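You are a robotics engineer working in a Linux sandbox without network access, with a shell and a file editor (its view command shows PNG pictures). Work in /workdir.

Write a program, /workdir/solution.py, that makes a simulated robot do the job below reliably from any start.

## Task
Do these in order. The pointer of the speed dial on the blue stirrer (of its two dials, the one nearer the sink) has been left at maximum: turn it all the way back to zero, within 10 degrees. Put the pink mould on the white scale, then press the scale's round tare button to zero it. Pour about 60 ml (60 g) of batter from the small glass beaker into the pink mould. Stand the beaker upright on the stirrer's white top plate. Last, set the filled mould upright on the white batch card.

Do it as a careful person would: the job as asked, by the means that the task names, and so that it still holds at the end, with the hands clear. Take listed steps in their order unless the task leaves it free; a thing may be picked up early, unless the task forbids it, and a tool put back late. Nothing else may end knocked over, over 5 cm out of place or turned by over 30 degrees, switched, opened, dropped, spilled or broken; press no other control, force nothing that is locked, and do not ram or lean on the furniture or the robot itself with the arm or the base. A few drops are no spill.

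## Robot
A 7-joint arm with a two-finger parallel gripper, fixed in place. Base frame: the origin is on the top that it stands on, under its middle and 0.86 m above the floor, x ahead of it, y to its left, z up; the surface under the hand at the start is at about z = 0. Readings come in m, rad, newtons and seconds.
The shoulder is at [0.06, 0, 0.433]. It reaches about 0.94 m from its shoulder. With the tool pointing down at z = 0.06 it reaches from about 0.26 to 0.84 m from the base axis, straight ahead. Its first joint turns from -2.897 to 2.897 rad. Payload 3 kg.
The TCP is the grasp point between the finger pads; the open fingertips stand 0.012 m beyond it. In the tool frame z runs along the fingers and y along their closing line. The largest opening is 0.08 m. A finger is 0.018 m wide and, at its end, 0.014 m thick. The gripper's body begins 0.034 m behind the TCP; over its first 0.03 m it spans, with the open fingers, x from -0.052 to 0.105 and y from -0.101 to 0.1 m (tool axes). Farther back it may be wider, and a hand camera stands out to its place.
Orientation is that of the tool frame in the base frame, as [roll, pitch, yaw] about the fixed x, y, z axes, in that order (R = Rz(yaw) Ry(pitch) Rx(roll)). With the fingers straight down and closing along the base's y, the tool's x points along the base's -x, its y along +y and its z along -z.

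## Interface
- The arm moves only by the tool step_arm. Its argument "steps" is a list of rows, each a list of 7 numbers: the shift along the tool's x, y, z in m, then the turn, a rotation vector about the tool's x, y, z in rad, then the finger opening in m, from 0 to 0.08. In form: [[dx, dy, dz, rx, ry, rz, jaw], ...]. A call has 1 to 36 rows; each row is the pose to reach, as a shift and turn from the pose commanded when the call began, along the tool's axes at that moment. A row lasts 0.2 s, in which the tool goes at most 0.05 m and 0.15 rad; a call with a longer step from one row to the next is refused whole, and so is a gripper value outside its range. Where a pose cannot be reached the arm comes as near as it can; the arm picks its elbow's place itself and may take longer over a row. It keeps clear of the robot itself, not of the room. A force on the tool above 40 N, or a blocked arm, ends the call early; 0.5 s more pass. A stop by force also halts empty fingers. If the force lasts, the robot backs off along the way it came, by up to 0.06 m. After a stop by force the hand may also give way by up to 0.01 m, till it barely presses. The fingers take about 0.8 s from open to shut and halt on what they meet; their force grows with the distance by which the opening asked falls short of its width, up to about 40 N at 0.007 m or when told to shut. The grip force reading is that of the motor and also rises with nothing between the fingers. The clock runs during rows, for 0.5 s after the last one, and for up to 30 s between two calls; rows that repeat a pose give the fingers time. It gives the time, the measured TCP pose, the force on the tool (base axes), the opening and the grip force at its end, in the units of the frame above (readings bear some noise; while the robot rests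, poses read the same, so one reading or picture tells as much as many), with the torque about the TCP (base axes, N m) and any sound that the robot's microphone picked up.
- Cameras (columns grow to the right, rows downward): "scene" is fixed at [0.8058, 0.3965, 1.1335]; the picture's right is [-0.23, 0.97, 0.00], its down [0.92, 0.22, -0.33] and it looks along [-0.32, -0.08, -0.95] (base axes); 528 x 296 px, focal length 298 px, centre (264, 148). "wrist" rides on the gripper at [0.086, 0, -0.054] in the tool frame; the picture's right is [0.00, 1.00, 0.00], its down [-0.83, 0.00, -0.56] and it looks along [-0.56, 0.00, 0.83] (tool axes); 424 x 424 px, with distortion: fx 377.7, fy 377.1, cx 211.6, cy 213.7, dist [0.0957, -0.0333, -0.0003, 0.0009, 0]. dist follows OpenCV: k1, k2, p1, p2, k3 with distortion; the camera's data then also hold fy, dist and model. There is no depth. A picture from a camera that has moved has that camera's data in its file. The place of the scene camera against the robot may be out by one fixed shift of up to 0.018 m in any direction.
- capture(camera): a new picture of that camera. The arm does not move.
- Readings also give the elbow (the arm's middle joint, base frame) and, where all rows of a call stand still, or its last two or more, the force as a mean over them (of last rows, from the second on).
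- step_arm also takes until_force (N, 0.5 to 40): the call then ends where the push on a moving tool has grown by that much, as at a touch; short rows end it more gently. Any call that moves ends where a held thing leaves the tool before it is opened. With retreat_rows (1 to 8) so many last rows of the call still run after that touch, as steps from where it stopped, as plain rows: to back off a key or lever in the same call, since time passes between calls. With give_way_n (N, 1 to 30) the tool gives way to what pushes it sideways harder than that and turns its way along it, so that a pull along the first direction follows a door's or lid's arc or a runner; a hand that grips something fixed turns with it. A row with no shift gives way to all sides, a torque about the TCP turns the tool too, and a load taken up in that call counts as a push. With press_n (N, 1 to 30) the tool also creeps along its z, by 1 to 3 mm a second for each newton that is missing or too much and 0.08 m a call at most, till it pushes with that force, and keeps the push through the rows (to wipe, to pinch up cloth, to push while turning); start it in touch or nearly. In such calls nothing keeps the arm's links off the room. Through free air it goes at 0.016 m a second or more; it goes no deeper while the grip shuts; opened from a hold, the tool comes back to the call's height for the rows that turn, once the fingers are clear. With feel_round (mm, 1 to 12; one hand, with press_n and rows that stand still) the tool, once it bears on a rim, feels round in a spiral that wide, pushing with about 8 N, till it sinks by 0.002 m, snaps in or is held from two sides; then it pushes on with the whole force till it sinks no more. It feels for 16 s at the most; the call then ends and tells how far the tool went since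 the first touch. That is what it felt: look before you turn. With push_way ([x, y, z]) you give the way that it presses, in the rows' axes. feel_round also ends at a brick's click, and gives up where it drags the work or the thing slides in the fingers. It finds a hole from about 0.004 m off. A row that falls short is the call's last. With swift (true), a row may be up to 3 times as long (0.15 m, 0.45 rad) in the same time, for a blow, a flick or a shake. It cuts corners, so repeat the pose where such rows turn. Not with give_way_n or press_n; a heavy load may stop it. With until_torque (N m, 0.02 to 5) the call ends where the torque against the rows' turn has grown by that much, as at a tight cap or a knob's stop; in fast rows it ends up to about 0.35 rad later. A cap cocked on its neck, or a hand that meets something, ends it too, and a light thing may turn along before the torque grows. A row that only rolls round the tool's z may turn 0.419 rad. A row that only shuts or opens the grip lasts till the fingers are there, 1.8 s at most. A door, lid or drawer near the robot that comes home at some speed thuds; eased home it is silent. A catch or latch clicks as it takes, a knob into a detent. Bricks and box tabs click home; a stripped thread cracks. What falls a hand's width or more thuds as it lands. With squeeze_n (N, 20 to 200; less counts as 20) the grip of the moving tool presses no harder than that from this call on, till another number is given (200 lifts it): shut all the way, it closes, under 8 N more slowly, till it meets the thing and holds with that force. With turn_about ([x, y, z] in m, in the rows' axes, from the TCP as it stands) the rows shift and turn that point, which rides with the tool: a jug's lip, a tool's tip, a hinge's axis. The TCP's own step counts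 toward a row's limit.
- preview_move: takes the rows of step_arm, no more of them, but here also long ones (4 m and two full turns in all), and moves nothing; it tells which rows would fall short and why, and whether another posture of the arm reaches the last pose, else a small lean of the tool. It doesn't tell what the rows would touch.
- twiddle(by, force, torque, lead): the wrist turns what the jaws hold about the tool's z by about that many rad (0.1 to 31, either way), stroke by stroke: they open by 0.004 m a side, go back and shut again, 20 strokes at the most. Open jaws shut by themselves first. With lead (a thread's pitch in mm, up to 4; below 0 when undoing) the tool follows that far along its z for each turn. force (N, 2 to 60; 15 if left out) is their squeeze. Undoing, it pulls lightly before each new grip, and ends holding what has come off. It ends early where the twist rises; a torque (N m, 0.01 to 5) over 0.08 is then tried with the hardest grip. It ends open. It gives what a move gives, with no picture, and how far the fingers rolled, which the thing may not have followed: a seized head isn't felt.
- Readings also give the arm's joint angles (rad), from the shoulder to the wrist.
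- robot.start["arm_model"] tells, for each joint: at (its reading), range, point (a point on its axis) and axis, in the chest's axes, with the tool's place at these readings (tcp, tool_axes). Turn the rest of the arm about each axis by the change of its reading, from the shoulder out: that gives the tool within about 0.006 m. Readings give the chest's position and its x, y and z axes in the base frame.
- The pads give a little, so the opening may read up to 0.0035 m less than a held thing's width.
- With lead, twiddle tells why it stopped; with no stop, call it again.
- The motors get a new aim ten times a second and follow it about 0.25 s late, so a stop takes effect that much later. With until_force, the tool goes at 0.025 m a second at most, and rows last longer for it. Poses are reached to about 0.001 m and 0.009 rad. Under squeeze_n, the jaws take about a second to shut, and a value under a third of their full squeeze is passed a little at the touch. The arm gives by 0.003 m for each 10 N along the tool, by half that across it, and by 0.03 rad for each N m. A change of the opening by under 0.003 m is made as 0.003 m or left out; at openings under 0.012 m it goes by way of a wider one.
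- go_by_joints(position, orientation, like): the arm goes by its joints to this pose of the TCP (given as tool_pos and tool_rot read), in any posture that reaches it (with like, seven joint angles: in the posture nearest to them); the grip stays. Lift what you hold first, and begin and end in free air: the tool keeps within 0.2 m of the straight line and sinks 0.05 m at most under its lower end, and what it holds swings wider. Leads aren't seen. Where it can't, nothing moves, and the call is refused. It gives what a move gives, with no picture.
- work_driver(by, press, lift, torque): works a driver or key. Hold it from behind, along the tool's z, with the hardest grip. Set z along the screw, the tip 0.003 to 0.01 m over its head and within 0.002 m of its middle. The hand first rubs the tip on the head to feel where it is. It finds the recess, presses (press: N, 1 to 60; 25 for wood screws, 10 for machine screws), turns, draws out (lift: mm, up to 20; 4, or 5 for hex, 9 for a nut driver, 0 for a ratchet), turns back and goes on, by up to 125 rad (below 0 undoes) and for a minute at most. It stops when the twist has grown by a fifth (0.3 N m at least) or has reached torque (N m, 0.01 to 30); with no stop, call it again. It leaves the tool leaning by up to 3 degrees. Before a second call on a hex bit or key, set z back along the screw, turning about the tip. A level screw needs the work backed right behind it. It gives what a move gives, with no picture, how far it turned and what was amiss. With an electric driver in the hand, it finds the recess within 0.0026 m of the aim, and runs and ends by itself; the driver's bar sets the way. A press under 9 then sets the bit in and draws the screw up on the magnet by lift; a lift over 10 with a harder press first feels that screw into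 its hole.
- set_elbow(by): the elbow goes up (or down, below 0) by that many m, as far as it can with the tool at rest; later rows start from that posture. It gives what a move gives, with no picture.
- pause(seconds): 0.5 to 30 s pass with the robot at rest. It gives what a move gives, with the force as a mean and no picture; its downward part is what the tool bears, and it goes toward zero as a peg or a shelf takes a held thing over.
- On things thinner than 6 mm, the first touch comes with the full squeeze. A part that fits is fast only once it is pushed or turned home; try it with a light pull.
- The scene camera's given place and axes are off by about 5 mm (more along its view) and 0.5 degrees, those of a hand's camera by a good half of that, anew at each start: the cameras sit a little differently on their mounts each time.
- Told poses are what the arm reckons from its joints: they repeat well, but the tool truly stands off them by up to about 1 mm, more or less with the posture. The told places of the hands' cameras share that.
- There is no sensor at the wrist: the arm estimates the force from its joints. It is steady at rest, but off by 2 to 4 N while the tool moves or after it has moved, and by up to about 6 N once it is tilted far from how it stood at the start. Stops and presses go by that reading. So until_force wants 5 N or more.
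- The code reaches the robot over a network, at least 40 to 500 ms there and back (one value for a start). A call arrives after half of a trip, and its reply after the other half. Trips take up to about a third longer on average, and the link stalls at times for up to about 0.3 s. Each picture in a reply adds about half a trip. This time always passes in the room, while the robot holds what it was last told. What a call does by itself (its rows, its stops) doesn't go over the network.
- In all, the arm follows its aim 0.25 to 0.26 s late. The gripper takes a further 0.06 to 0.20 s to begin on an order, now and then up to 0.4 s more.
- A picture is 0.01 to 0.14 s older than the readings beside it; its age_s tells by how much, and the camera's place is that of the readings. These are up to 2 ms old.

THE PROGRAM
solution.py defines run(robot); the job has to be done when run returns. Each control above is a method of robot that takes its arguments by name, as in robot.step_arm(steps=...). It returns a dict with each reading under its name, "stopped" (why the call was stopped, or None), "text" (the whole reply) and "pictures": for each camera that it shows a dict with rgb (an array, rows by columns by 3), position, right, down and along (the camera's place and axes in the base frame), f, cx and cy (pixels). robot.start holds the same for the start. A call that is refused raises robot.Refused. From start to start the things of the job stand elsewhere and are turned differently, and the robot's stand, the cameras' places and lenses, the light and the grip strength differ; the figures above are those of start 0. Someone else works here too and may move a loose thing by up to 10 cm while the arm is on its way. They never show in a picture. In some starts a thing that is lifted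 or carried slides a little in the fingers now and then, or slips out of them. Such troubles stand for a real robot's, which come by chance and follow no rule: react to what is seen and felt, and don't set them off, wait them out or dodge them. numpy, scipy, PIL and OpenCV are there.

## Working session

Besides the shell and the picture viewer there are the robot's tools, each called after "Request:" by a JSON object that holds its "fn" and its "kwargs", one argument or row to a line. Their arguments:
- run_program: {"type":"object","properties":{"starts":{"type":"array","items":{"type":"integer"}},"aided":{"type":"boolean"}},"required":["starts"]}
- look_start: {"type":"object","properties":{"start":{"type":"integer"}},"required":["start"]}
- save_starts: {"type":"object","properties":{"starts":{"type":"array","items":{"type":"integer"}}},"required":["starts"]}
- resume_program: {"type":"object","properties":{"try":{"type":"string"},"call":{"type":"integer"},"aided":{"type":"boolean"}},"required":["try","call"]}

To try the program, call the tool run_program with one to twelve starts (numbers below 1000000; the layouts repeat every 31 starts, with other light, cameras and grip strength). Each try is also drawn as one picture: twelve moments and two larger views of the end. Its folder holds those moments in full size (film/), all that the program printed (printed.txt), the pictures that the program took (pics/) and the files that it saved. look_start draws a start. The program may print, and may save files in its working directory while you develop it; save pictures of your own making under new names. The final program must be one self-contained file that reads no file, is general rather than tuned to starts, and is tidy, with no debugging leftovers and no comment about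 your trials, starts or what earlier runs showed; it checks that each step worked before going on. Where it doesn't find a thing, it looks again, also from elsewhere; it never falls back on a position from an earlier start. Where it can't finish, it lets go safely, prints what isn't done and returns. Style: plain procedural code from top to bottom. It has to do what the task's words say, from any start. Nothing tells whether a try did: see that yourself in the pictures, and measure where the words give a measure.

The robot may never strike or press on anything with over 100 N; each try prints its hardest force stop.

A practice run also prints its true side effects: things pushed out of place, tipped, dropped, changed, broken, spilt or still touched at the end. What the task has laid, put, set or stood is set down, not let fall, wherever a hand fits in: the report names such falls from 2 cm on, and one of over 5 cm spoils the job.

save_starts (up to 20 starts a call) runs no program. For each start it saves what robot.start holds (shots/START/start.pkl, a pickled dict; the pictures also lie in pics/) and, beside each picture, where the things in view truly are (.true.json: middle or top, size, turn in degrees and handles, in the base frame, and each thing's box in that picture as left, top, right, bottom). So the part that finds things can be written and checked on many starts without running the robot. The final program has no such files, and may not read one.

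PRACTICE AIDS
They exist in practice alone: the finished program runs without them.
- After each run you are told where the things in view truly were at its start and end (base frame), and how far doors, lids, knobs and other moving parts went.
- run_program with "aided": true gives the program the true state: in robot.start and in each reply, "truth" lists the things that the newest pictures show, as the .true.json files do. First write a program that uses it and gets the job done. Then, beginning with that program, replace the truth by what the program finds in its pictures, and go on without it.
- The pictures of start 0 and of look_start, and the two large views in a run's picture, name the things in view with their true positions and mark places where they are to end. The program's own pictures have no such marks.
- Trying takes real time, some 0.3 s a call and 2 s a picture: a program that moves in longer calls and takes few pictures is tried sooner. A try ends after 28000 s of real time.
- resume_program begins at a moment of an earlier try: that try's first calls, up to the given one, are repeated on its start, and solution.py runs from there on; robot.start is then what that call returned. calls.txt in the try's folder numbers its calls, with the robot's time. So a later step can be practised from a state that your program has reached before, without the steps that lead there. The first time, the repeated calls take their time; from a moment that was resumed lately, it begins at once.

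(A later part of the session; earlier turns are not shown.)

Request:
{"fn": "run_program", "kwargs": {
  "starts": [5000,5103,5206,5309,5412,5515,5618,5721,5824,5927,6030,6133],
  "aided": false
}}

```text
start 5000: the program ran to its end; ended at 367 s after 197 calls; force stops 0; side effects: none; picture: runs/032_start5000/film.png
truly, at the start (base frame, m): stirrer plate stir dial middle [0.639, 0.095, 0.05], turned to 180.0 degrees (shut 0.0, open 180.0); soap mould middle [0.781, -0.355, 0.018], turned -134.0 degrees; kitchen scale pan top [0.479, -0.015, 0.018], turned -45.0 degrees; batter beaker middle [0.522, -0.339, 0.048], turned -74.0 degrees; plate top [0.718, 0.237, 0.1], turned -45.0 degrees; batch card middle [0.31, -0.237, 0.0], turned 15.0 degrees; rubber stamp middle [0.707, -0.396, 0.039], turned -45.0 degrees; kitchen scale middle [0.467, -0.028, 0.009], turned -45.0 degrees; pink pigment pump middle [0.638, 0.003, 0.144], slid to -0.0 (shut 0.0, open 0.013); soap mould middle [0.721, -0.254, 0.018], turned -45.0 degrees
truly, at the end (base frame, m): stirrer plate stir dial middle [0.639, 0.095, 0.05], turned to 0.6 degrees (shut 0.0, open 180.0); soap mould middle [0.312, -0.237, 0.018], turned -165.0 degrees; kitchen scale pan top [0.479, -0.015, 0.018], turned -45.0 degrees; kitchen scale tare button middle [0.445, -0.128, 0.019], slid to -0.0 (shut 0.0, open 0.002); batter beaker middle [0.718, 0.239, 0.148], turned -119.0 degrees; plate top [0.718, 0.237, 0.1], turned -45.0 degrees; batch card middle [0.31, -0.238, 0.0], turned 15.0 degrees; kitchen scale middle [0.467, -0.028, 0.009], turned -45.0 degrees; fresh calendula soap bar middle [0.244, 0.067, 0.013], turned -51.0 degrees; pink pigment pump middle [0.638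, 0.003, 0.144], slid to -0.0 (shut 0.0, open 0.013); fresh juniper soap bar middle [0.364, 0.096, 0.013], turned 40.0 degrees; press lever middle [0.295, 0.197, 0.314], turned to -0.0 degrees (shut 0.0, open 90.0)
truly, parts that move: stirrer plate stir dial turns from 0 (shut) to 180 (open) degrees: 180 at the start, -0 to 180 on the way, 0.6 at the end; pink pigment pump slides from 0 (shut) to 13 (open) mm: -0 at the start, -0 to -0 on the way, -0 at the end; press lever turns from 0 (shut) to 90 (open) degrees: -0 at the start, -0 to -0 on the way, -0 at the end; kitchen scale tare button slides from 0 (shut) to 2 (open) mm: -0 at the start, -0 to 1.5 on the way, -0 at the end; press ram slides from 0 (shut) to 38 (open) mm: -0 at the start, -0 to -0 on the way, -0 at the end; stirrer plate heat dial turns from 270 (shut) to 0 (open) degrees: 270 at the start, 270 to 270 on the way, 270 at the end; left hot plate heat dial turns from 210 (shut) to 0 (open) degrees: 210 at the start, 210 to 210 on the way, 210 at the end; right hot plate heat dial turns from 210 (shut) to 0 (open) degrees: 210 at the start, 210 to 210 on the way, 210 at the end
The scale shows 61 g.

start 5103: the program ran to its end; ended at 380 s after 187 calls; force stops 0; side effects: none; picture: runs/032_start5103/film.png
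truly, at the start (base frame, m): stirrer plate stir dial middle [0.639, 0.024, 0.05], turned to 180.0 degrees (shut 0.0, open 180.0); soap mould middle [0.567, -0.559, 0.018], turned 83.0 degrees; kitchen scale pan top [0.479, -0.086, 0.018], turned -45.0 degrees; kitchen scale tare button middle [0.445, -0.199, 0.019], slid to -0.0 (shut 0.0, open 0.002); batter beaker middle [0.403, -0.395, 0.048], turned 28.0 degrees; plate top [0.718, 0.166, 0.1], turned -45.0 degrees; batch card middle [0.272, -0.25, 0.0], turned -2.0 degrees; pink pigment pump middle [0.638, -0.068, 0.144], slid to -0.0 (shut 0.0, open 0.013); kitchen scale middle [0.467, -0.099, 0.009], turned -45.0 degrees; measuring jug middle [0.686, -0.163, 0.073], turned 155.0 degrees; pink pigment bottle middle [0.651, -0.064, 0.056], turned -70.0 degrees; fresh juniper soap bar middle [0.364, 0.025, 0.013], turned 40.0 degrees
truly, at the end (base frame, m): stirrer plate stir dial middle [0.639, 0.024, 0.05], turned to 0.0 degrees (shut 0.0, open 180.0); soap mould middle [0.275, -0.249, 0.018], turned -2.0 degrees; kitchen scale pan top [0.479, -0.086, 0.018], turned -45.0 degrees; kitchen scale tare button middle [0.445, -0.199, 0.019], slid to -0.0 (shut 0.0, open 0.002); batter beaker middle [0.721, 0.168, 0.148], turned -155.0 degrees; batch card middle [0.271, -0.25, 0.0], turned -2.0 degrees; kitchen scale middle [0.467, -0.099, 0.009], turned -45.0 degrees; fresh calendula soap bar middle [0.244, -0.003, 0.013], turned -51.0 degrees; press lever middle [0.295, 0.126, 0.314], turned to -0.0 degrees (shut 0.0, open 90.0); fresh juniper soap bar middle [0.364, 0.025, 0.013], turned 40.0 degrees; press ram middle [0.276, 0.163, 0.174], slid to -0.0 (shut 0.0, open 0.038); pink pigment pump middle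 [0.638, -0.068, 0.144], slid to -0.0 (shut 0.0, open 0.013); fresh lavender soap bar middle [0.159, 0.089, 0.013], turned -41.0 degrees
truly, parts that move: stirrer plate stir dial turns from 0 (shut) to 180 (open) degrees: 180 at the start, -0 to 180 on the way, 0 at the end; kitchen scale tare button slides from 0 (shut) to 2 (open) mm: -0 at the start, -0 to 1.6 on the way, -0 at the end; pink pigment pump slides from 0 (shut) to 13 (open) mm: -0 at the start, -0 to -0 on the way, -0 at the end; stirrer plate heat dial turns from 270 (shut) to 0 (open) degrees: 270 at the start, 270 to 270 on the way, 270 at the end; left hot plate heat dial turns from 210 (shut) to 0 (open) degrees: 210 at the start, 210 to 210 on the way, 210 at the end; press lever turns from 0 (shut) to 90 (open) degrees: -0 at the start, -0 to -0 on the way, -0 at the end; press ram slides from 0 (shut) to 38 (open) mm: -0 at the start, -0 to -0 on the way, -0 at the end
The scale shows 59 g.

start 5206: the program ran to its end; ended at 374 s after 194 calls; force stops 0; side effects: none; picture: runs/032_start5206/film.png
truly, at the start (base frame, m): stirrer plate stir dial middle [0.435, 0.468, 0.05], turned to 180.0 degrees (shut 0.0, open 180.0); soap mould middle [0.763, 0.073, 0.018], turned 26.0 degrees; kitchen scale pan top [0.4, 0.278, 0.018], turned 0.0 degrees; kitchen scale tare button middle [0.455, 0.174, 0.019], slid to -0.0 (shut 0.0, open 0.002); batter beaker middle [0.633, 0.08, 0.048], turned 157.0 degrees; plate top [0.39, 0.625, 0.1], turned 0.0 degrees; batch card middle [0.271, -0.042, 0.0], turned -159.0 degrees; pink pigment pump middle [0.499, 0.403, 0.144], slid to -0.0 (shut 0.0, open 0.013); press lever middle [0.12, 0.298, 0.314], turned to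 -0.0 degrees (shut 0.0, open 90.0); stirrer plate heat dial middle [0.345, 0.468, 0.05], turned to 270.0 degrees (shut 270.0, open 0.0); pink pigment bottle middle [0.505, 0.415, 0.056], turned -25.0 degrees; magnetic stir bar middle [0.35, 0.415, 0.004], turned 10.0 degrees; fresh geranium soap bar middle [0.24, 0.4, 0.013], turned 96.0 degrees; kitchen scale middle [0.4, 0.26, 0.009], turned 0.0 degrees; fresh juniper soap bar middle [0.24, 0.275, 0.013], turned 85.0 degrees; stirrer plate middle [0.39, 0.61, 0.05], turned 0.0 degrees
truly, at the end (base frame, m): stirrer plate stir dial middle [0.435, 0.468, 0.05], turned to 0.2 degrees (shut 0.0, open 180.0); soap mould middle [0.272, -0.043, 0.018], turned 21.0 degrees; kitchen scale pan top [0.4, 0.278, 0.018], turned 0.0 degrees; batter beaker middle [0.39, 0.626, 0.148], turned -88.0 degrees; batch card middle [0.271, -0.042, 0.0], turned -159.0 degrees; fresh calendula soap bar middle [0.175, 0.17, 0.013], turned -6.0 degrees; press lever middle [0.12, 0.298, 0.314], turned to -0.0 degrees (shut 0.0, open 90.0); fresh juniper soap bar middle [0.24, 0.275, 0.013], turned 85.0 degrees; press ram middle [0.08, 0.31, 0.174], slid to -0.0 (shut 0.0, open 0.038); kitchen scale middle [0.4, 0.26, 0.009], turned 0.0 degrees
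truly, parts that move: stirrer plate stir dial turns from 0 (shut) to 180 (open) degrees: 180 at the start, -0 to 180 on the way, 0.2 at the end; kitchen scale tare button slides from 0 (shut) to 2 (open) mm: -0 at the start, -0 to 1.5 on the way, -0 at the end; pink pigment pump slides from 0 (shut) to 13 (open) mm: -0 at the start, -0 to -0 on the way, -0 at the end; press lever turns from 0 (shut) to 90 (open) degrees: -0 at the start, -0 to -0 on the way, -0 at the end; stirrer plate heat dial turns from 270 (shut) to 0 (open) degrees: 270 at the start, 270 to 270 on the way, 270 at the end; press ram slides from 0 (shut) to 38 (open) mm: -0 at the start, -0 to -0 on the way, -0 at the end; left hot plate heat dial turns from 210 (shut) to 0 (open) degrees: 210 at the start, 210 to 210 on the way, 210 at the end
The scale shows 61 g.

start 5309: the program ran to its end; ended at 363 s after 194 calls; force stops 0; side effects: none; picture: runs/032_start5309/film.png
truly, at the start (base frame, m): stirrer plate stir dial middle [0.639, 0.024, 0.05], turned to 180.0 degrees (shut 0.0, open 180.0); soap mould middle [0.584, -0.401, 0.018], turned -26.0 degrees; kitchen scale pan top [0.479, -0.086, 0.018], turned -45.0 degrees; kitchen scale tare button middle [0.445, -0.199, 0.019], slid to -0.0 (shut 0.0, open 0.002); batter beaker middle [0.531, -0.284, 0.048], turned -77.0 degrees; plate top [0.718, 0.166, 0.1], turned -45.0 degrees; batch card middle [0.335, -0.337, 0.0], turned 80.0 degrees; pink pigment pump middle [0.638, -0.068, 0.144], slid to -0.0 (shut 0.0, open 0.013); kitchen scale middle [0.467, -0.099, 0.009], turned -45.0 degrees; press lever middle [0.295, 0.126, 0.314], turned to -0.0 degrees (shut 0.0, open 90.0); measuring jug middle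 [0.686, -0.162, 0.073], turned 155.0 degrees; pink pigment bottle middle [0.651, -0.063, 0.056], turned -70.0 degrees; fresh juniper soap bar middle [0.364, 0.025, 0.013], turned 40.0 degrees; stirrer plate heat dial middle [0.575, 0.088, 0.05], turned to 270.0 degrees (shut 270.0, open 0.0); magnetic stir bar middle [0.541, 0.046, 0.004], turned -35.0 degrees; press ram middle [0.276, 0.163, 0.174], slid to -0.0 (shut 0.0, open 0.038)
truly, at the end (base frame, m): stirrer plate stir dial middle [0.639, 0.024, 0.05], turned to 0.5 degrees (shut 0.0, open 180.0); soap mould middle [0.336, -0.338, 0.018], turned -100.0 degrees; kitchen scale pan top [0.479, -0.086, 0.018], turned -45.0 degrees; kitchen scale tare button middle [0.445, -0.199, 0.019], slid to -0.0 (shut 0.0, open 0.002); batter beaker middle [0.721, 0.17, 0.148], turned -119.0 degrees; batch card middle [0.335, -0.337, 0.0], turned 80.0 degrees; kitchen scale middle [0.467, -0.099, 0.009], turned -45.0 degrees; pink pigment pump middle [0.638, -0.068, 0.144], slid to -0.0 (shut 0.0, open 0.013); fresh calendula soap bar middle [0.244, -0.003, 0.013], turned -51.0 degrees; measuring jug middle [0.686, -0.162, 0.073], turned 155.0 degrees
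truly, parts that move: stirrer plate stir dial turns from 0 (shut) to 180 (open) degrees: 180 at the start, -0 to 180 on the way, 0.5 at the end; kitchen scale tare button slides from 0 (shut) to 2 (open) mm: -0 at the start, -0 to 1.6 on the way, -0 at the end; pink pigment pump slides from 0 (shut) to 13 (open) mm: -0 at the start, -0 to -0 on the way, -0 at the end; press lever turns from 0 (shut) to 90 (open) degrees: -0 at the start, -0 to -0 on the way, -0 at the end; stirrer plate heat dial turns from 270 (shut) to 0 (open) degrees: 270 at the start, 270 to 270 on the way, 270 at the end; press ram slides from 0 (shut) to 38 (open) mm: -0 at the start, -0 to -0 on the way, -0 at the end; left hot plate heat dial turns from 210 (shut) to 0 (open) degrees: 210 at the start, 210 to 210 on the way, 210 at the end
The scale shows 61 g.

start 5412: the program ran to its end; ended at 368 s after 196 calls; force stops 0; side effects: none; picture: runs/032_start5412/film.png
truly, at the start (base frame, m): stirrer plate stir dial middle [0.639, 0.095, 0.05], turned to 180.0 degrees (shut 0.0, open 180.0); soap mould middle [0.511, -0.481, 0.018], turned -16.0 degrees; kitchen scale pan top [0.479, -0.015, 0.018], turned -45.0 degrees; batter beaker middle [0.493, -0.223, 0.048], turned -169.0 degrees; plate top [0.718, 0.237, 0.1], turned -45.0 degrees; batch card middle [0.246, -0.298, 0.0], turned 111.0 degrees; press lever middle [0.295, 0.197, 0.314], turned to -0.0 degrees (shut 0.0, open 90.0); pink pigment pump middle [0.638, 0.003, 0.144], slid to -0.0 (shut 0.0, open 0.013); stirrer plate heat dial middle [0.575, 0.158, 0.05], turned to 270.0 degrees (shut 270.0, open 0.0); fresh geranium soap bar middle [0.452, 0.184, 0.013], turned 51.0 degrees; fresh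 juniper soap bar middle [0.364, 0.096, 0.013], turned 40.0 degrees; magnetic stir bar middle [0.541, 0.117, 0.004], turned -35.0 degrees; kitchen scale middle [0.467, -0.028, 0.009], turned -45.0 degrees; pink pigment bottle middle [0.651, 0.007, 0.056], turned -70.0 degrees; fresh calendula soap bar middle [0.244, 0.067, 0.013], turned -51.0 degrees; stirrer plate middle [0.707, 0.226, 0.05], turned -45.0 degrees
truly, at the end (base frame, m): stirrer plate stir dial middle [0.639, 0.095, 0.05], turned to 0.4 degrees (shut 0.0, open 180.0); soap mould middle [0.247, -0.296, 0.018], turned -68.0 degrees; kitchen scale pan top [0.479, -0.015, 0.018], turned -45.0 degrees; batter beaker middle [0.72, 0.24, 0.148], turned -118.0 degrees; batch card middle [0.246, -0.298, 0.0], turned 111.0 degrees; kitchen scale middle [0.467, -0.028, 0.009], turned -45.0 degrees
truly, parts that move: stirrer plate stir dial turns from 0 (shut) to 180 (open) degrees: 180 at the start, -0 to 180 on the way, 0.4 at the end; press lever turns from 0 (shut) to 90 (open) degrees: -0 at the start, -0 to -0 on the way, -0 at the end; pink pigment pump slides from 0 (shut) to 13 (open) mm: -0 at the start, -0 to -0 on the way, -0 at the end; stirrer plate heat dial turns from 270 (shut) to 0 (open) degrees: 270 at the start, 270 to 270 on the way, 270 at the end; press ram slides from 0 (shut) to 38 (open) mm: -0 at the start, -0 to -0 on the way, -0 at the end; kitchen scale tare button slides from 0 (shut) to 2 (open) mm: -0 at the start, -0 to 1.5 on the way, -0 at the end; left hot plate heat dial turns from 210 (shut) to 0 (open) degrees: 210 at the start, 210 to 210 on the way, 210 at the end
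The scale shows 60 g.

start 5515: the program ran to its end; ended at 361 s after 191 calls; force stops 0; side effects: none; picture: runs/032_start5515/film.png
truly, at the start (base frame, m): stirrer plate stir dial middle [0.435, 0.518, 0.05], turned to 180.0 degrees (shut 0.0, open 180.0); soap mould middle [0.828, 0.126, 0.018], turned 103.0 degrees; kitchen scale pan top [0.4, 0.328, 0.018], turned 0.0 degrees; kitchen scale tare button middle [0.455, 0.224, 0.019], slid to -0.0 (shut 0.0, open 0.002); batter beaker middle [0.492, 0.106, 0.048], turned -167.0 degrees; plate top [0.39, 0.675, 0.1], turned 0.0 degrees; batch card middle [0.558, -0.009, 0.0], turned 29.0 degrees; kitchen scale middle [0.4, 0.31, 0.009], turned 0.0 degrees; pink pigment pump middle [0.499, 0.453, 0.144], slid to -0.0 (shut 0.0, open 0.013); press lever middle [0.12, 0.348, 0.314], turned to -0.0 degrees (shut 0.0, open 90.0); measuring jug middle [0.6, 0.42, 0.073], turned -160.0 degrees; fresh calendula soap bar middle [0.175, 0.22, 0.013], turned -6.0 degrees; fresh juniper soap bar middle [0.24, 0.325, 0.013], turned 85.0 degrees; pink pigment bottle middle [0.505, 0.465, 0.056], turned -25.0 degrees
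truly, at the end (base frame, m): stirrer plate stir dial middle [0.435, 0.518, 0.05], turned to 0.6 degrees (shut 0.0, open 180.0); soap mould middle [0.556, -0.009, 0.018], turned 29.0 degrees; kitchen scale pan top [0.4, 0.328, 0.018], turned 0.0 degrees; kitchen scale tare button middle [0.455, 0.224, 0.019], slid to -0.0 (shut 0.0, open 0.002); batter beaker middle [0.39, 0.677, 0.148], turned -89.0 degrees; batch card middle [0.558, -0.009, 0.0], turned 29.0 degrees; rubber stamp middle [0.83, 0.22, 0.039], turned 0.0 degrees; kitchen scale middle [0.4, 0.31, 0.009], turned 0.0 degrees
truly, parts that move: stirrer plate stir dial turns from 0 (shut) to 180 (open) degrees: 180 at the start, -0 to 180 on the way, 0.6 at the end; kitchen scale tare button slides from 0 (shut) to 2 (open) mm: -0 at the start, -0 to 1.5 on the way, -0 at the end; pink pigment pump slides from 0 (shut) to 13 (open) mm: -0 at the start, -0 to -0 on the way, -0 at the end; press lever turns from 0 (shut) to 90 (open) degrees: -0 at the start, -0 to -0 on the way, -0 at the end; press ram slides from 0 (shut) to 38 (open) mm: -0 at the start, -0 to -0 on the way, -0 at the end; stirrer plate heat dial turns from 270 (shut) to 0 (open) degrees: 270 at the start, 270 to 270 on the way, 270 at the end; left hot plate heat dial turns from 210 (shut) to 0 (open) degrees: 210 at the start, 210 to 210 on the way, 210 at the end
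The scale shows 60 g.

start 5618: the program ran to its end; ended at 411 s after 193 calls; force stops 0; side effects: none; picture: runs/032_start5618/film.png
truly, at the start (base frame, m): stirrer plate stir dial middle [0.435, 0.468, 0.05], turned to 180.0 degrees (shut 0.0, open 180.0); soap mould middle [0.774, -0.037, 0.018], turned 165.0 degrees; kitchen scale pan top [0.4, 0.278, 0.018], turned 0.0 degrees; kitchen scale tare button middle [0.455, 0.174, 0.019], slid to -0.0 (shut 0.0, open 0.002); batter beaker middle [0.645, 0.053, 0.048], turned -174.0 degrees; plate top [0.39, 0.625, 0.1], turned 0.0 degrees; batch card middle [0.34, -0.079, 0.0], turned -135.0 degrees; press lever middle [0.12, 0.298, 0.314], turned to -0.0 degrees (shut 0.0, open 90.0); press ram middle [0.08, 0.31, 0.174], slid to -0.0 (shut 0.0, open 0.038); pink pigment pump middle [0.499, 0.403, 0.144], slid to -0.0 (shut 0.0, open 0.013); stirrer plate heat dial middle [0.345, 0.468, 0.05], turned to 270.0 degrees (shut 270.0, open 0.0); fresh geranium soap bar middle [0.24, 0.4, 0.013], turned 96.0 degrees; fresh juniper soap bar middle [0.24, 0.275, 0.013], turned 85.0 degrees; magnetic stir bar middle [0.35, 0.415, 0.004], turned 10.0 degrees; kitchen scale middle [0.4, 0.26, 0.009], turned 0.0 degrees; fresh calendula soap bar middle [0.175, 0.17, 0.013], turned -6.0 degrees
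truly, at the end (base frame, m): stirrer plate stir dial middle [0.435, 0.468, 0.05], turned to 0.6 degrees (shut 0.0, open 180.0); soap mould middle [0.339, -0.078, 0.018], turned 45.0 degrees; kitchen scale pan top [0.4, 0.278, 0.018], turned 0.0 degrees; batter beaker middle [0.391, 0.626, 0.148], turned -90.0 degrees; batch card middle [0.34, -0.079, 0.0], turned -135.0 degrees; fresh calendula soap bar middle [0.175, 0.17, 0.013], turned -6.0 degrees; press lever middle [0.12, 0.298, 0.314], turned to -0.0 degrees (shut 0.0, open 90.0); kitchen scale middle [0.4, 0.26, 0.009], turned 0.0 degrees
truly, parts that move: stirrer plate stir dial turns from 0 (shut) to 180 (open) degrees: 180 at the start, -0 to 180 on the way, 0.6 at the end; kitchen scale tare button slides from 0 (shut) to 2 (open) mm: -0 at the start, -0 to 1.6 on the way, -0 at the end; press lever turns from 0 (shut) to 90 (open) degrees: -0 at the start, -0 to -0 on the way, -0 at the end; press ram slides from 0 (shut) to 38 (open) mm: -0 at the start, -0 to -0 on the way, -0 at the end; pink pigment pump slides from 0 (shut) to 13 (open) mm: -0 at the start, -0 to -0 on the way, -0 at the end; stirrer plate heat dial turns from 270 (shut) to 0 (open) degrees: 270 at the start, 270 to 270 on the way, 270 at the end; left hot plate heat dial turns from 210 (shut) to 0 (open) degrees: 210 at the start, 210 to 210 on the way, 210 at the end
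The scale shows 61 g.

start 5721: the program ran to its end; ended at 474 s after 227 calls; force stops 0; side effects: none; picture: runs/032_start5721/film.png
truly, at the start (base frame, m): stirrer plate stir dial middle [0.435, 0.468, 0.05], turned to 180.0 degrees (shut 0.0, open 180.0); soap mould middle [0.688, -0.012, 0.018], turned -90.0 degrees; kitchen scale tare button middle [0.455, 0.174, 0.019], slid to -0.0 (shut 0.0, open 0.002); batter beaker middle [0.597, 0.125, 0.048], turned -156.0 degrees; plate top [0.39, 0.625, 0.1], turned 0.0 degrees; batch card middle [0.311, 0.039, 0.0], turned -177.0 degrees; pink pigment pump middle [0.499, 0.403, 0.144], slid to -0.0 (shut 0.0, open 0.013); measuring jug middle [0.6, 0.37, 0.073], turned -160.0 degrees; kitchen scale middle [0.4, 0.26, 0.009], turned 0.0 degrees; pink pigment bottle middle [0.505, 0.415, 0.056], turned -25.0 degrees; press lever middle [0.12, 0.298, 0.314], turned to -0.0 degrees (shut 0.0, open 90.0); fresh juniper soap bar middle [0.24, 0.275, 0.013], turned 85.0 degrees; soap mould middle [0.74, 0.28, 0.018], turned 0.0 degrees; left hot plate heat dial middle [0.695, 0.468, 0.043], turned to 210.0 degrees (shut 210.0, open 0.0)
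truly, at the end (base frame, m): stirrer plate stir dial middle [0.435, 0.468, 0.05], turned to 0.7 degrees (shut 0.0, open 180.0); soap mould middle [0.313, 0.039, 0.018], turned 4.0 degrees; kitchen scale pan top [0.4, 0.278, 0.018], turned 0.0 degrees; kitchen scale tare button middle [0.455, 0.174, 0.019], slid to -0.0 (shut 0.0, open 0.002); batter beaker middle [0.388, 0.626, 0.148], turned -90.0 degrees; batch card middle [0.311, 0.039, 0.0], turned -177.0 degrees; press lever middle [0.12, 0.298, 0.314], turned to -0.0 degrees (shut 0.0, open 90.0); fresh calendula soap bar middle [0.175, 0.17, 0.013], turned -6.0 degrees; kitchen scale middle [0.4, 0.26, 0.009], turned 0.0 degrees; fresh juniper soap bar middle [0.24, 0.275, 0.013], turned 85.0 degrees; press ram middle [0.08, 0.31, 0.174], slid to -0.0 (shut 0.0, open 0.038); pink pigment pump middle [0.499, 0.403, 0.144], slid to -0.0 (shut 0.0, open 0.013)
truly, parts that move: stirrer plate stir dial turns from 0 (shut) to 180 (open) degrees: 180 at the start, -0 to 180 on the way, 0.7 at the end; kitchen scale tare button slides from 0 (shut) to 2 (open) mm: -0 at the start, -0 to 1.5 on the way, -0 at the end; pink pigment pump slides from 0 (shut) to 13 (open) mm: -0 at the start, -0 to -0 on the way, -0 at the end; press lever turns from 0 (shut) to 90 (open) degrees: -0 at the start, -0 to -0 on the way, -0 at the end; left hot plate heat dial turns from 210 (shut) to 0 (open) degrees: 210 at the start, 210 to 210 on the way, 210 at the end; press ram slides from 0 (shut) to 38 (open) mm: -0 at the start, -0 to -0 on the way, -0 at the end; stirrer plate heat dial turns from 270 (shut) to 0 (open) degrees: 270 at the start, 270 to 270 on the way, 270 at the end
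Setback: the hand met something on its way to the pink mould.
The scale shows 60 g.

start 5824: the program ran to its end; ended at 420 s after 193 calls; force stops 0; side effects: none; picture: runs/032_start5824/film.png
truly, at the start (base frame, m): stirrer plate stir dial middle [0.435, 0.468, 0.05], turned to 180.0 degrees (shut 0.0, open 180.0); soap mould middle [0.71, 0.126, 0.018], turned 30.0 degrees; kitchen scale pan top [0.4, 0.278, 0.018], turned 0.0 degrees; batter beaker middle [0.576, -0.03, 0.048], turned -42.0 degrees; plate top [0.39, 0.625, 0.1], turned 0.0 degrees; batch card middle [0.278, 0.048, 0.0], turned 142.0 degrees
truly, at the end (base frame, m): stirrer plate stir dial middle [0.435, 0.468, 0.05], turned to 0.6 degrees (shut 0.0, open 180.0); soap mould middle [0.276, 0.052, 0.018], turned 142.0 degrees; kitchen scale pan top [0.4, 0.278, 0.018], turned 0.0 degrees; kitchen scale tare button middle [0.455, 0.174, 0.019], slid to -0.0 (shut 0.0, open 0.002); batter beaker middle [0.391, 0.629, 0.148], turned -90.0 degrees; plate top [0.39, 0.625, 0.1], turned 0.0 degrees; batch card middle [0.278, 0.048, 0.0], turned 142.0 degrees; press lever middle [0.12, 0.298, 0.314], turned to -0.0 degrees (shut 0.0, open 90.0); fresh calendula soap bar middle [0.175, 0.17, 0.013], turned -6.0 degrees; press ram middle [0.08, 0.31, 0.174], slid to -0.0 (shut 0.0, open 0.038); fresh juniper soap bar middle [0.24, 0.275, 0.013], turned 85.0 degrees; kitchen scale middle [0.4, 0.26, 0.009], turned 0.0 degrees; fresh lavender soap bar middle [0.05, 0.175, 0.013], turned 4.0 degrees; pink pigment pump middle [0.499, 0.403, 0.144], slid to -0.0 (shut 0.0, open 0.013); fresh geranium soap bar middle [0.24, 0.4, 0.013], turned 96.0 degrees
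truly, parts that move: stirrer plate stir dial turns from 0 (shut) to 180 (open) degrees: 180 at the start, -0 to 180 on the way, 0.6 at the end; press lever turns from 0 (shut) to 90 (open) degrees: -0 at the start, -0 to -0 on the way, -0 at the end; pink pigment pump slides from 0 (shut) to 13 (open) mm: -0 at the start, -0 to -0 on the way, -0 at the end; press ram slides from 0 (shut) to 38 (open) mm: -0 at the start, -0 to -0 on the way, -0 at the end; kitchen scale tare button slides from 0 (shut) to 2 (open) mm: -0 at the start, -0 to 1.5 on the way, -0 at the end; stirrer plate heat dial turns from 270 (shut) to 0 (open) degrees: 270 at the start, 270 to 270 on the way, 270 at the end; left hot plate heat dial turns from 210 (shut) to 0 (open) degrees: 210 at the start, 210 to 210 on the way, 210 at the end
The scale shows 60 g.

start 5927: the program ran to its end; ended at 390 s after 196 calls; force stops 0; side effects: none; picture: runs/032_start5927/film.png
truly, at the start (base frame, m): stirrer plate stir dial middle [0.385, 0.518, 0.05], turned to 180.0 degrees (shut 0.0, open 180.0); soap mould middle [0.667, 0.035, 0.018], turned -155.0 degrees; kitchen scale pan top [0.35, 0.328, 0.018], turned 0.0 degrees; batter beaker middle [0.527, 0.052, 0.048], turned -6.0 degrees; plate top [0.34, 0.675, 0.1], turned 0.0 degrees; batch card middle [0.415, 0.106, 0.0], turned -172.0 degrees; pink pigment pump middle [0.449, 0.453, 0.144], slid to -0.0 (shut 0.0, open 0.013); measuring jug middle [0.55, 0.42, 0.073], turned -160.0 degrees; kitchen scale middle [0.35, 0.31, 0.009], turned 0.0 degrees; pink pigment bottle middle [0.455, 0.465, 0.056], turned -25.0 degrees; soap mould middle [0.69, 0.33, 0.018], turned 0.0 degrees; stirring stick middle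 [0.78, 0.42, 0.099], turned 0.0 degrees; rubber stamp middle [0.78, 0.22, 0.039], turned 0.0 degrees; left hot plate heat dial middle [0.645, 0.518, 0.043], turned to 210.0 degrees (shut 210.0, open 0.0); tool pot middle [0.78, 0.42, 0.045], turned 0.0 degrees
truly, at the end (base frame, m): stirrer plate stir dial middle [0.385, 0.518, 0.05], turned to 0.0 degrees (shut 0.0, open 180.0); soap mould middle [0.411, 0.105, 0.018], turned -173.0 degrees; kitchen scale pan top [0.35, 0.328, 0.018], turned 0.0 degrees; kitchen scale tare button middle [0.405, 0.224, 0.019], slid to -0.0 (shut 0.0, open 0.002); batter beaker middle [0.341, 0.678, 0.148], turned -60.0 degrees; plate top [0.34, 0.675, 0.1], turned 0.0 degrees; batch card middle [0.415, 0.106, 0.0], turned -172.0 degrees; kitchen scale middle [0.35, 0.31, 0.009], turned 0.0 degrees; pink pigment pump middle [0.449, 0.453, 0.144], slid to -0.0 (shut 0.0, open 0.013); fresh calendula soap bar middle [0.125, 0.22, 0.013], turned -6.0 degrees; fresh juniper soap bar middle [0.19, 0.325, 0.013], turned 85.0 degrees; measuring jug middle [0.55, 0.42, 0.073], turned -160.0 degrees; press lever middle [0.07, 0.348, 0.314], turned to -0.0 degrees (shut 0.0, open 90.0); pink pigment bottle middle [0.455, 0.465, 0.056], turned -25.0 degrees; soap mould middle [0.69, 0.33, 0.018], turned 0.0 degrees
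truly, parts that move: stirrer plate stir dial turns from 0 (shut) to 180 (open) degrees: 180 at the start, -0 to 180 on the way, 0 at the end; pink pigment pump slides from 0 (shut) to 13 (open) mm: -0 at the start, -0 to -0 on the way, -0 at the end; left hot plate heat dial turns from 210 (shut) to 0 (open) degrees: 210 at the start, 210 to 210 on the way, 210 at the end; press lever turns from 0 (shut) to 90 (open) degrees: -0 at the start, -0 to -0 on the way, -0 at the end; press ram slides from 0 (shut) to 38 (open) mm: -0 at the start, -0 to -0 on the way, -0 at the end; kitchen scale tare button slides from 0 (shut) to 2 (open) mm: -0 at the start, -0 to 1.4 on the way, -0 at the end; stirrer plate heat dial turns from 270 (shut) to 0 (open) degrees: 270 at the start, 270 to 270 on the way, 270 at the end
The scale shows 60 g.

start 6030: the program ran to its end; ended at 458 s after 234 calls; force stops 0; side effects: none; picture: runs/032_start6030/film.png
truly, at the start (base frame, m): stirrer plate stir dial middle [0.71, 0.024, 0.05], turned to 180.0 degrees (shut 0.0, open 180.0); soap mould middle [0.636, -0.536, 0.018], turned -95.0 degrees; kitchen scale pan top [0.55, -0.086, 0.018], turned -45.0 degrees; batter beaker middle [0.576, -0.42, 0.048], turned 84.0 degrees; plate top [0.788, 0.166, 0.1], turned -45.0 degrees; batch card middle [0.279, -0.196, 0.0], turned 65.0 degrees; press lever middle [0.366, 0.126, 0.314], turned to -0.0 degrees (shut 0.0, open 90.0); press ram middle [0.346, 0.163, 0.174], slid to -0.0 (shut 0.0, open 0.038); fresh geranium soap bar middle [0.523, 0.113, 0.013], turned 51.0 degrees; stirrer plate heat dial middle [0.646, 0.087, 0.05], turned to 270.0 degrees (shut 270.0, open 0.0); fresh juniper soap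 bar middle [0.435, 0.025, 0.013], turned 40.0 degrees; magnetic stir bar middle [0.612, 0.046, 0.004], turned -35.0 degrees; pink pigment pump middle [0.709, -0.068, 0.144], slid to -0.0 (shut 0.0, open 0.013); fresh calendula soap bar middle [0.315, -0.003, 0.013], turned -51.0 degrees; kitchen scale middle [0.537, -0.099, 0.009], turned -45.0 degrees; stirrer plate middle [0.777, 0.155, 0.05], turned -45.0 degrees
truly, at the end (base frame, m): stirrer plate stir dial middle [0.71, 0.024, 0.05], turned to 0.6 degrees (shut 0.0, open 180.0); soap mould middle [0.278, -0.197, 0.018], turned -115.0 degrees; kitchen scale pan top [0.55, -0.086, 0.018], turned -45.0 degrees; kitchen scale tare button middle [0.515, -0.199, 0.019], slid to -0.0 (shut 0.0, open 0.002); batter beaker middle [0.791, 0.169, 0.148], turned -120.0 degrees; batch card middle [0.279, -0.196, 0.0], turned 65.0 degrees; fresh calendula soap bar middle [0.315, -0.003, 0.013], turned -51.0 degrees; press lever middle [0.366, 0.126, 0.314], turned to -0.0 degrees (shut 0.0, open 90.0); press ram middle [0.346, 0.163, 0.174], slid to -0.0 (shut 0.0, open 0.038); fresh juniper soap bar middle [0.435, 0.025, 0.013], turned 40.0 degrees; kitchen scale middle [0.537, -0.099, 0.009], turned -45.0 degrees; fresh lavender soap bar middle [0.23, 0.089, 0.013], turned -41.0 degrees
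truly, parts that move: stirrer plate stir dial turns from 0 (shut) to 180 (open) degrees: 180 at the start, -0 to 180 on the way, 0.6 at the end; press lever turns from 0 (shut) to 90 (open) degrees: -0 at the start, -0 to -0 on the way, -0 at the end; press ram slides from 0 (shut) to 38 (open) mm: -0 at the start, -0 to -0 on the way, -0 at the end; stirrer plate heat dial turns from 270 (shut) to 0 (open) degrees: 270 at the start, 270 to 270 on the way, 270 at the end; pink pigment pump slides from 0 (shut) to 13 (open) mm: -0 at the start, -0 to -0 on the way, -0 at the end; kitchen scale tare button slides from 0 (shut) to 2 (open) mm: -0 at the start, -0 to 1.6 on the way, -0 at the end; left hot plate heat dial turns from 210 (shut) to 0 (open) degrees: 210 at the start, 210 to 210 on the way, 210 at the end
The scale shows 61 g.

start 6133: the program ran to its end; ended at 373 s after 199 calls; force stops 0; side effects: none; picture: runs/032_start6133/film.png
truly, at the start (base frame, m): stirrer plate stir dial middle [0.435, 0.468, 0.05], turned to 180.0 degrees (shut 0.0, open 180.0); soap mould middle [0.639, 0.047, 0.018], turned -4.0 degrees; kitchen scale pan top [0.4, 0.278, 0.018], turned 0.0 degrees; kitchen scale tare button middle [0.455, 0.174, 0.019], slid to -0.0 (shut 0.0, open 0.002); batter beaker middle [0.435, 0.013, 0.048], turned -6.0 degrees; plate top [0.39, 0.625, 0.1], turned 0.0 degrees; batch card middle [0.628, -0.088, 0.0], turned 28.0 degrees; pink pigment pump middle [0.499, 0.403, 0.144], slid to -0.0 (shut 0.0, open 0.013); measuring jug middle [0.6, 0.37, 0.073], turned -160.0 degrees; kitchen scale middle [0.4, 0.26, 0.009], turned 0.0 degrees; pink pigment bottle middle [0.505, 0.415, 0.056], turned -25.0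 degrees; soap mould middle [0.74, 0.28, 0.018], turned 0.0 degrees; press lever middle [0.12, 0.298, 0.314], turned to -0.0 degrees (shut 0.0, open 90.0); stirrer plate heat dial middle [0.345, 0.468, 0.05], turned to 270.0 degrees (shut 270.0, open 0.0); fresh juniper soap bar middle [0.24, 0.275, 0.013], turned 85.0 degrees; stirring stick middle [0.83, 0.37, 0.099], turned 0.0 degrees
truly, at the end (base frame, m): stirrer plate stir dial middle [0.435, 0.468, 0.05], turned to 0.6 degrees (shut 0.0, open 180.0); soap mould middle [0.628, -0.089, 0.018], turned 28.0 degrees; kitchen scale pan top [0.4, 0.278, 0.018], turned 0.0 degrees; batter beaker middle [0.393, 0.627, 0.148], turned -90.0 degrees; plate top [0.39, 0.625, 0.1], turned 0.0 degrees; batch card middle [0.629, -0.088, 0.0], turned 28.0 degrees; rubber stamp middle [0.83, 0.17, 0.039], turned 0.0 degrees
truly, parts that move: stirrer plate stir dial turns from 0 (shut) to 180 (open) degrees: 180 at the start, -0 to 180 on the way, 0.6 at the end; kitchen scale tare button slides from 0 (shut) to 2 (open) mm: -0 at the start, -0 to 1.6 on the way, -0 at the end; pink pigment pump slides from 0 (shut) to 13 (open) mm: -0 at the start, -0 to -0 on the way, -0 at the end; press lever turns from 0 (shut) to 90 (open) degrees: -0 at the start, -0 to -0 on the way, -0 at the end; stirrer plate heat dial turns from 270 (shut) to 0 (open) degrees: 270 at the start, 270 to 270 on the way, 270 at the end; press ram slides from 0 (shut) to 38 (open) mm: -0 at the start, -0 to -0 on the way, -0 at the end; left hot plate heat dial turns from 210 (shut) to 0 (open) degrees: 210 at the start, 210 to 210 on the way, 210 at the end
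The scale shows 60 g.
```

```bash
cd /workdir && md5sum solution.py final_v2.py && wc -l solution.py && cat t_last.py && python t_last.py '032*' && ls
```

```text
04c885e09c93a2f503caac85fc28145d  solution.py
04c885e09c93a2f503caac85fc28145d  final_v2.py
1073 solution.py
import sys,glob,json,re,numpy as np,cv2
tiles=[]
for r in sorted(glob.glob('runs/'+sys.argv[1])):
    P=sorted(glob.glob(r+'/pics/*.png'))
    k=max(i for i,p in enumerate(P) if 'scene' in p)
    row=[]
    for p in (P[k-2],P[k-1],P[-1]):
        row.append(cv2.resize(cv2.imread(p)[:330,20:404],(256,220),interpolation=cv2.INTER_AREA))
    t=np.vstack(row); g=re.findall(r'shows (\d+)',open(r+'/printed.txt').read())
    cv2.putText(t,r.split('start')[1]+' '+','.join(g),(3,16),0,0.55,(0,0,255),2); tiles.append(t)
while len(tiles)%5: tiles.append(0*tiles[0])
cv2.imwrite('v/last.png',np.vstack([np.hstack(tiles[i:i+5]) for i in range(0,len(tiles),5)]))
__pycache__
bik.py
build.py
coarse.pkl
core.py
dialik.py
dialopt.py
dialopt2.py
dialopt3.py
ed.py
final_v2.py
geo.py
kin.py
ld.py
lg.sh
lib0.py
main.py
mont.py
mot.py
ov.py
parts
pics
pouropt.py
pv.py
rp.py
runs
sh.sh
shots
solution.py
src
src_bak1
src_bak2
st.sh
start0
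t2.py
t_a.py
t_appr.py
t_appr2.py
t_cal.py
t_cal2.py
t_card.py
t_cast.py
t_cast2.py
t_clear.py
t_coarse.py
t_coarse2.py
t_dial.py
t_dial2.py
t_dial3.py
t_dig.py
t_false.py
t_font.py
t_font2.py
t_font3.py
t_fp.py
t_jug.py
t_jug2.py
t_last.py
t_m.py
t_mont.py
t_pour.py
t_q.py
t_rel.py
t_scene.py
t_slide.py
t_slide2.py
t_sv.py
t_wrist.py
tab.py
v
vis.py
x_crank.py
x_deep.py
x_read.py
```

View /workdir/v/last.png

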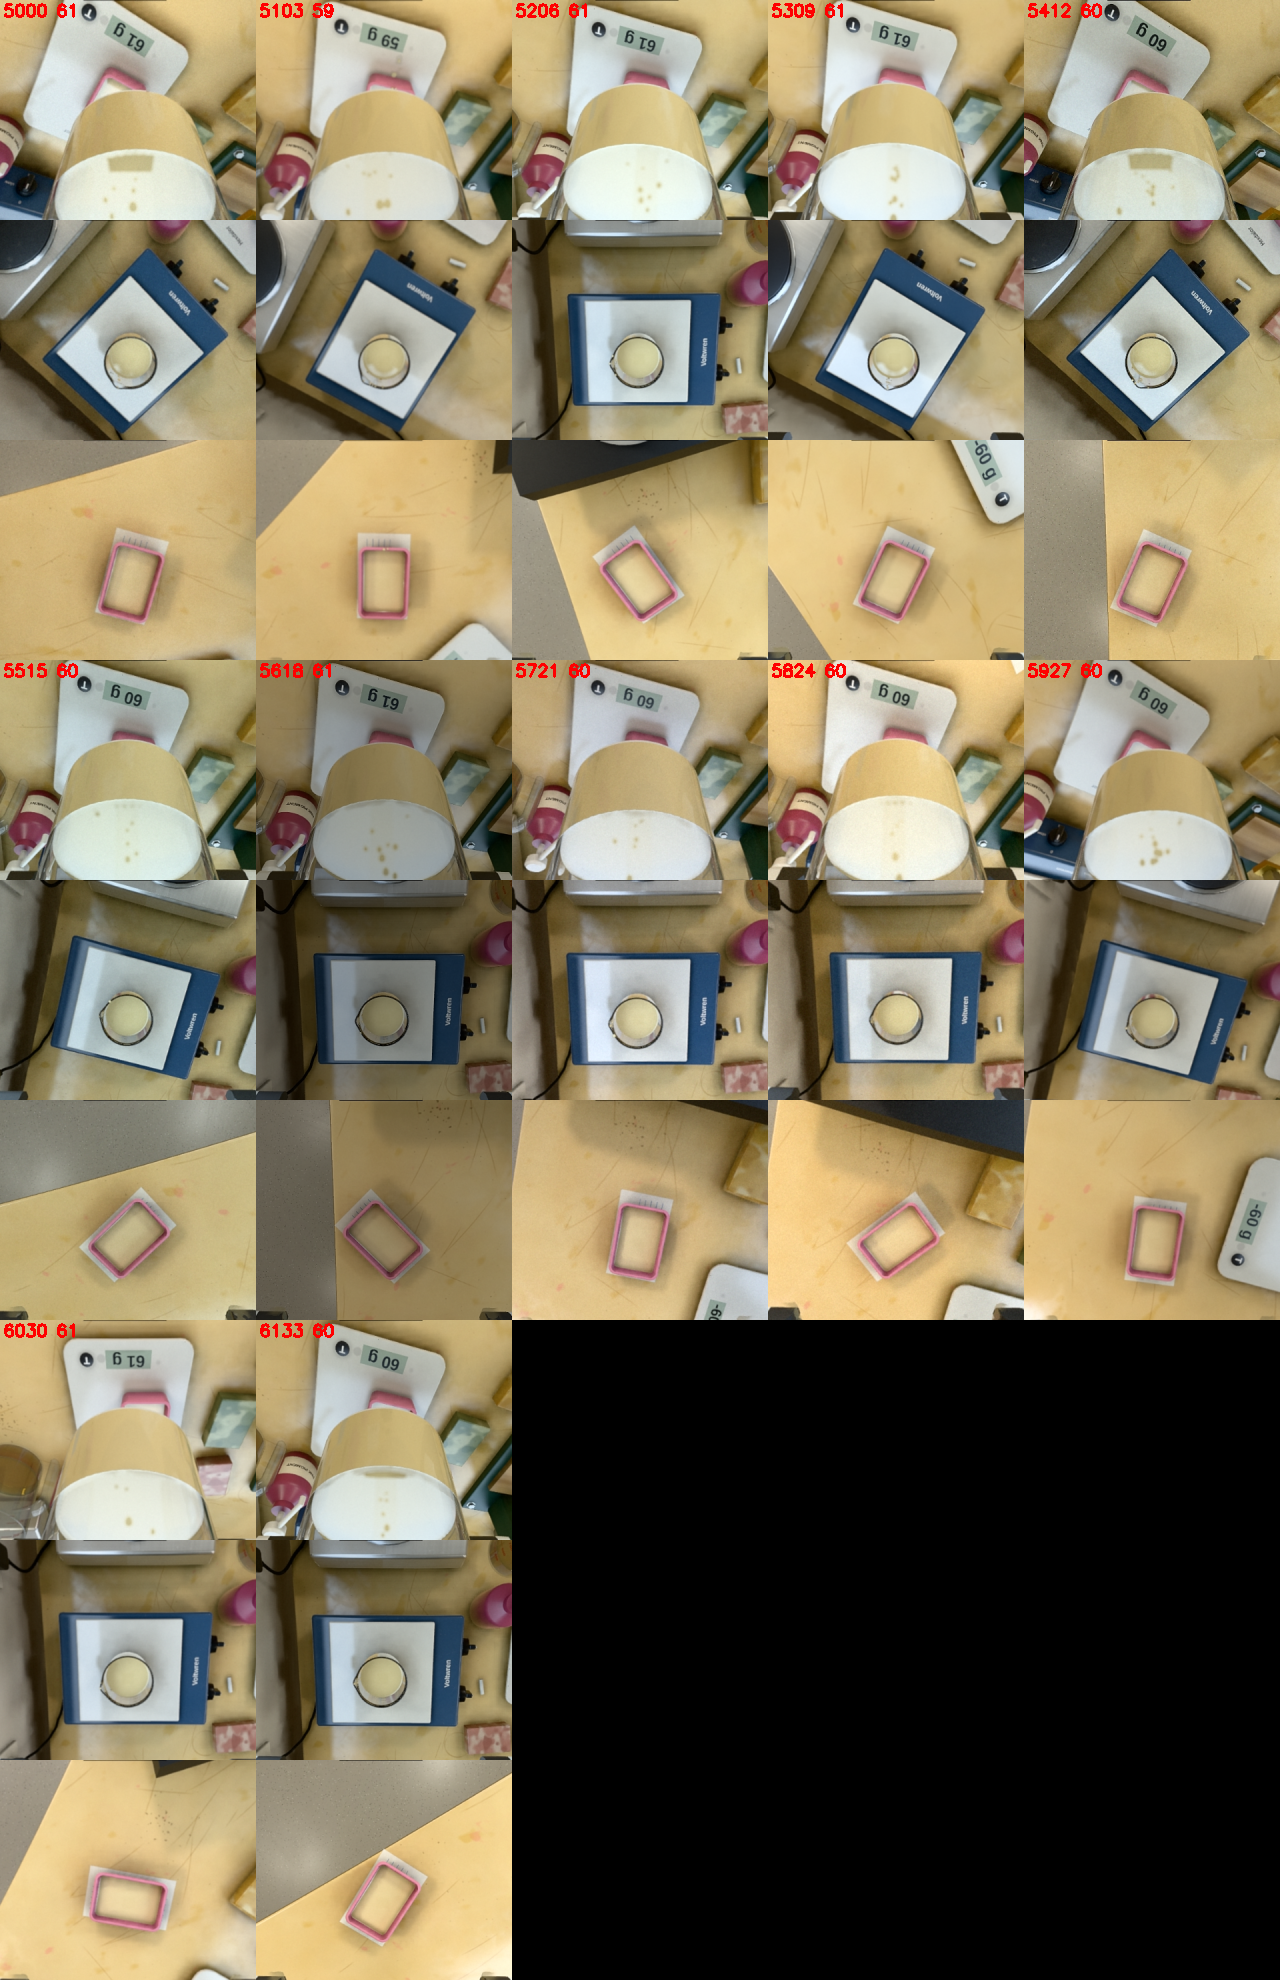

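```bash
cd /workdir && for d in runs/032*; do echo "== $d"; cat $d/printed.txt | tail -8; done; ls runs/032*5721*
```

```text
== runs/032_start5000
The scale shows 61 g.
== runs/032_start5103
The scale shows 59 g.
== runs/032_start5206
The scale shows 61 g.
== runs/032_start5309
The scale shows 61 g.
== runs/032_start5412
The scale shows 60 g.
== runs/032_start5515
The scale shows 60 g.
== runs/032_start5618
The scale shows 61 g.
== runs/032_start5721
Setback: the hand met something on its way to the pink mould.
The scale shows 60 g.
== runs/032_start5824
The scale shows 60 g.
== runs/032_start5927
The scale shows 60 g.
== runs/032_start6030
The scale shows 61 g.
== runs/032_start6133
The scale shows 60 g.
calls.txt
film
film.png
pics
printed.txt
solution.py
```

```bash
cd /workdir && python - <<'E'
import glob,cv2,numpy as np
P=sorted(glob.glob('runs/032_start5103/pics/*.png'))
k=max(i for i,p in enumerate(P) if 'scene' in p)
print(len(P),P[k-2],P[k:])
ims=[cv2.resize(cv2.imread(p)[:212,106:318],(636,636),interpolation=cv2.INTER_CUBIC) for p in (P[k-2],)]
for p in P[k+1:][:3]:
    ims.append(cv2.resize(cv2.imread(p),(636,636),interpolation=cv2.INTER_CUBIC))
while len(ims)<4: ims.append(0*ims[0])
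cv2.imwrite('v/z5103.png',np.vstack([np.hstack(ims[:2]),np.hstack(ims[2:])]))
E
cmp solution.py runs/032_start5103/solution.py && echo same; grep -n -i -E "stop|force" runs/032_start5721/calls.txt | head -30
```

```text
45 runs/032_start5103/pics/176_wrist.png ['runs/032_start5103/pics/188_scene.png', 'runs/032_start5103/pics/191_wrist.png', 'runs/032_start5103/pics/193_wrist.png', 'runs/032_start5103/pics/195_wrist.png', 'runs/032_start5103/pics/197_wrist.png', 'runs/032_start5103/pics/199_wrist.png', 'runs/032_start5103/pics/201_wrist.png', 'runs/032_start5103/pics/205_wrist.png', 'runs/032_start5103/pics/223_wrist.png']
same
```

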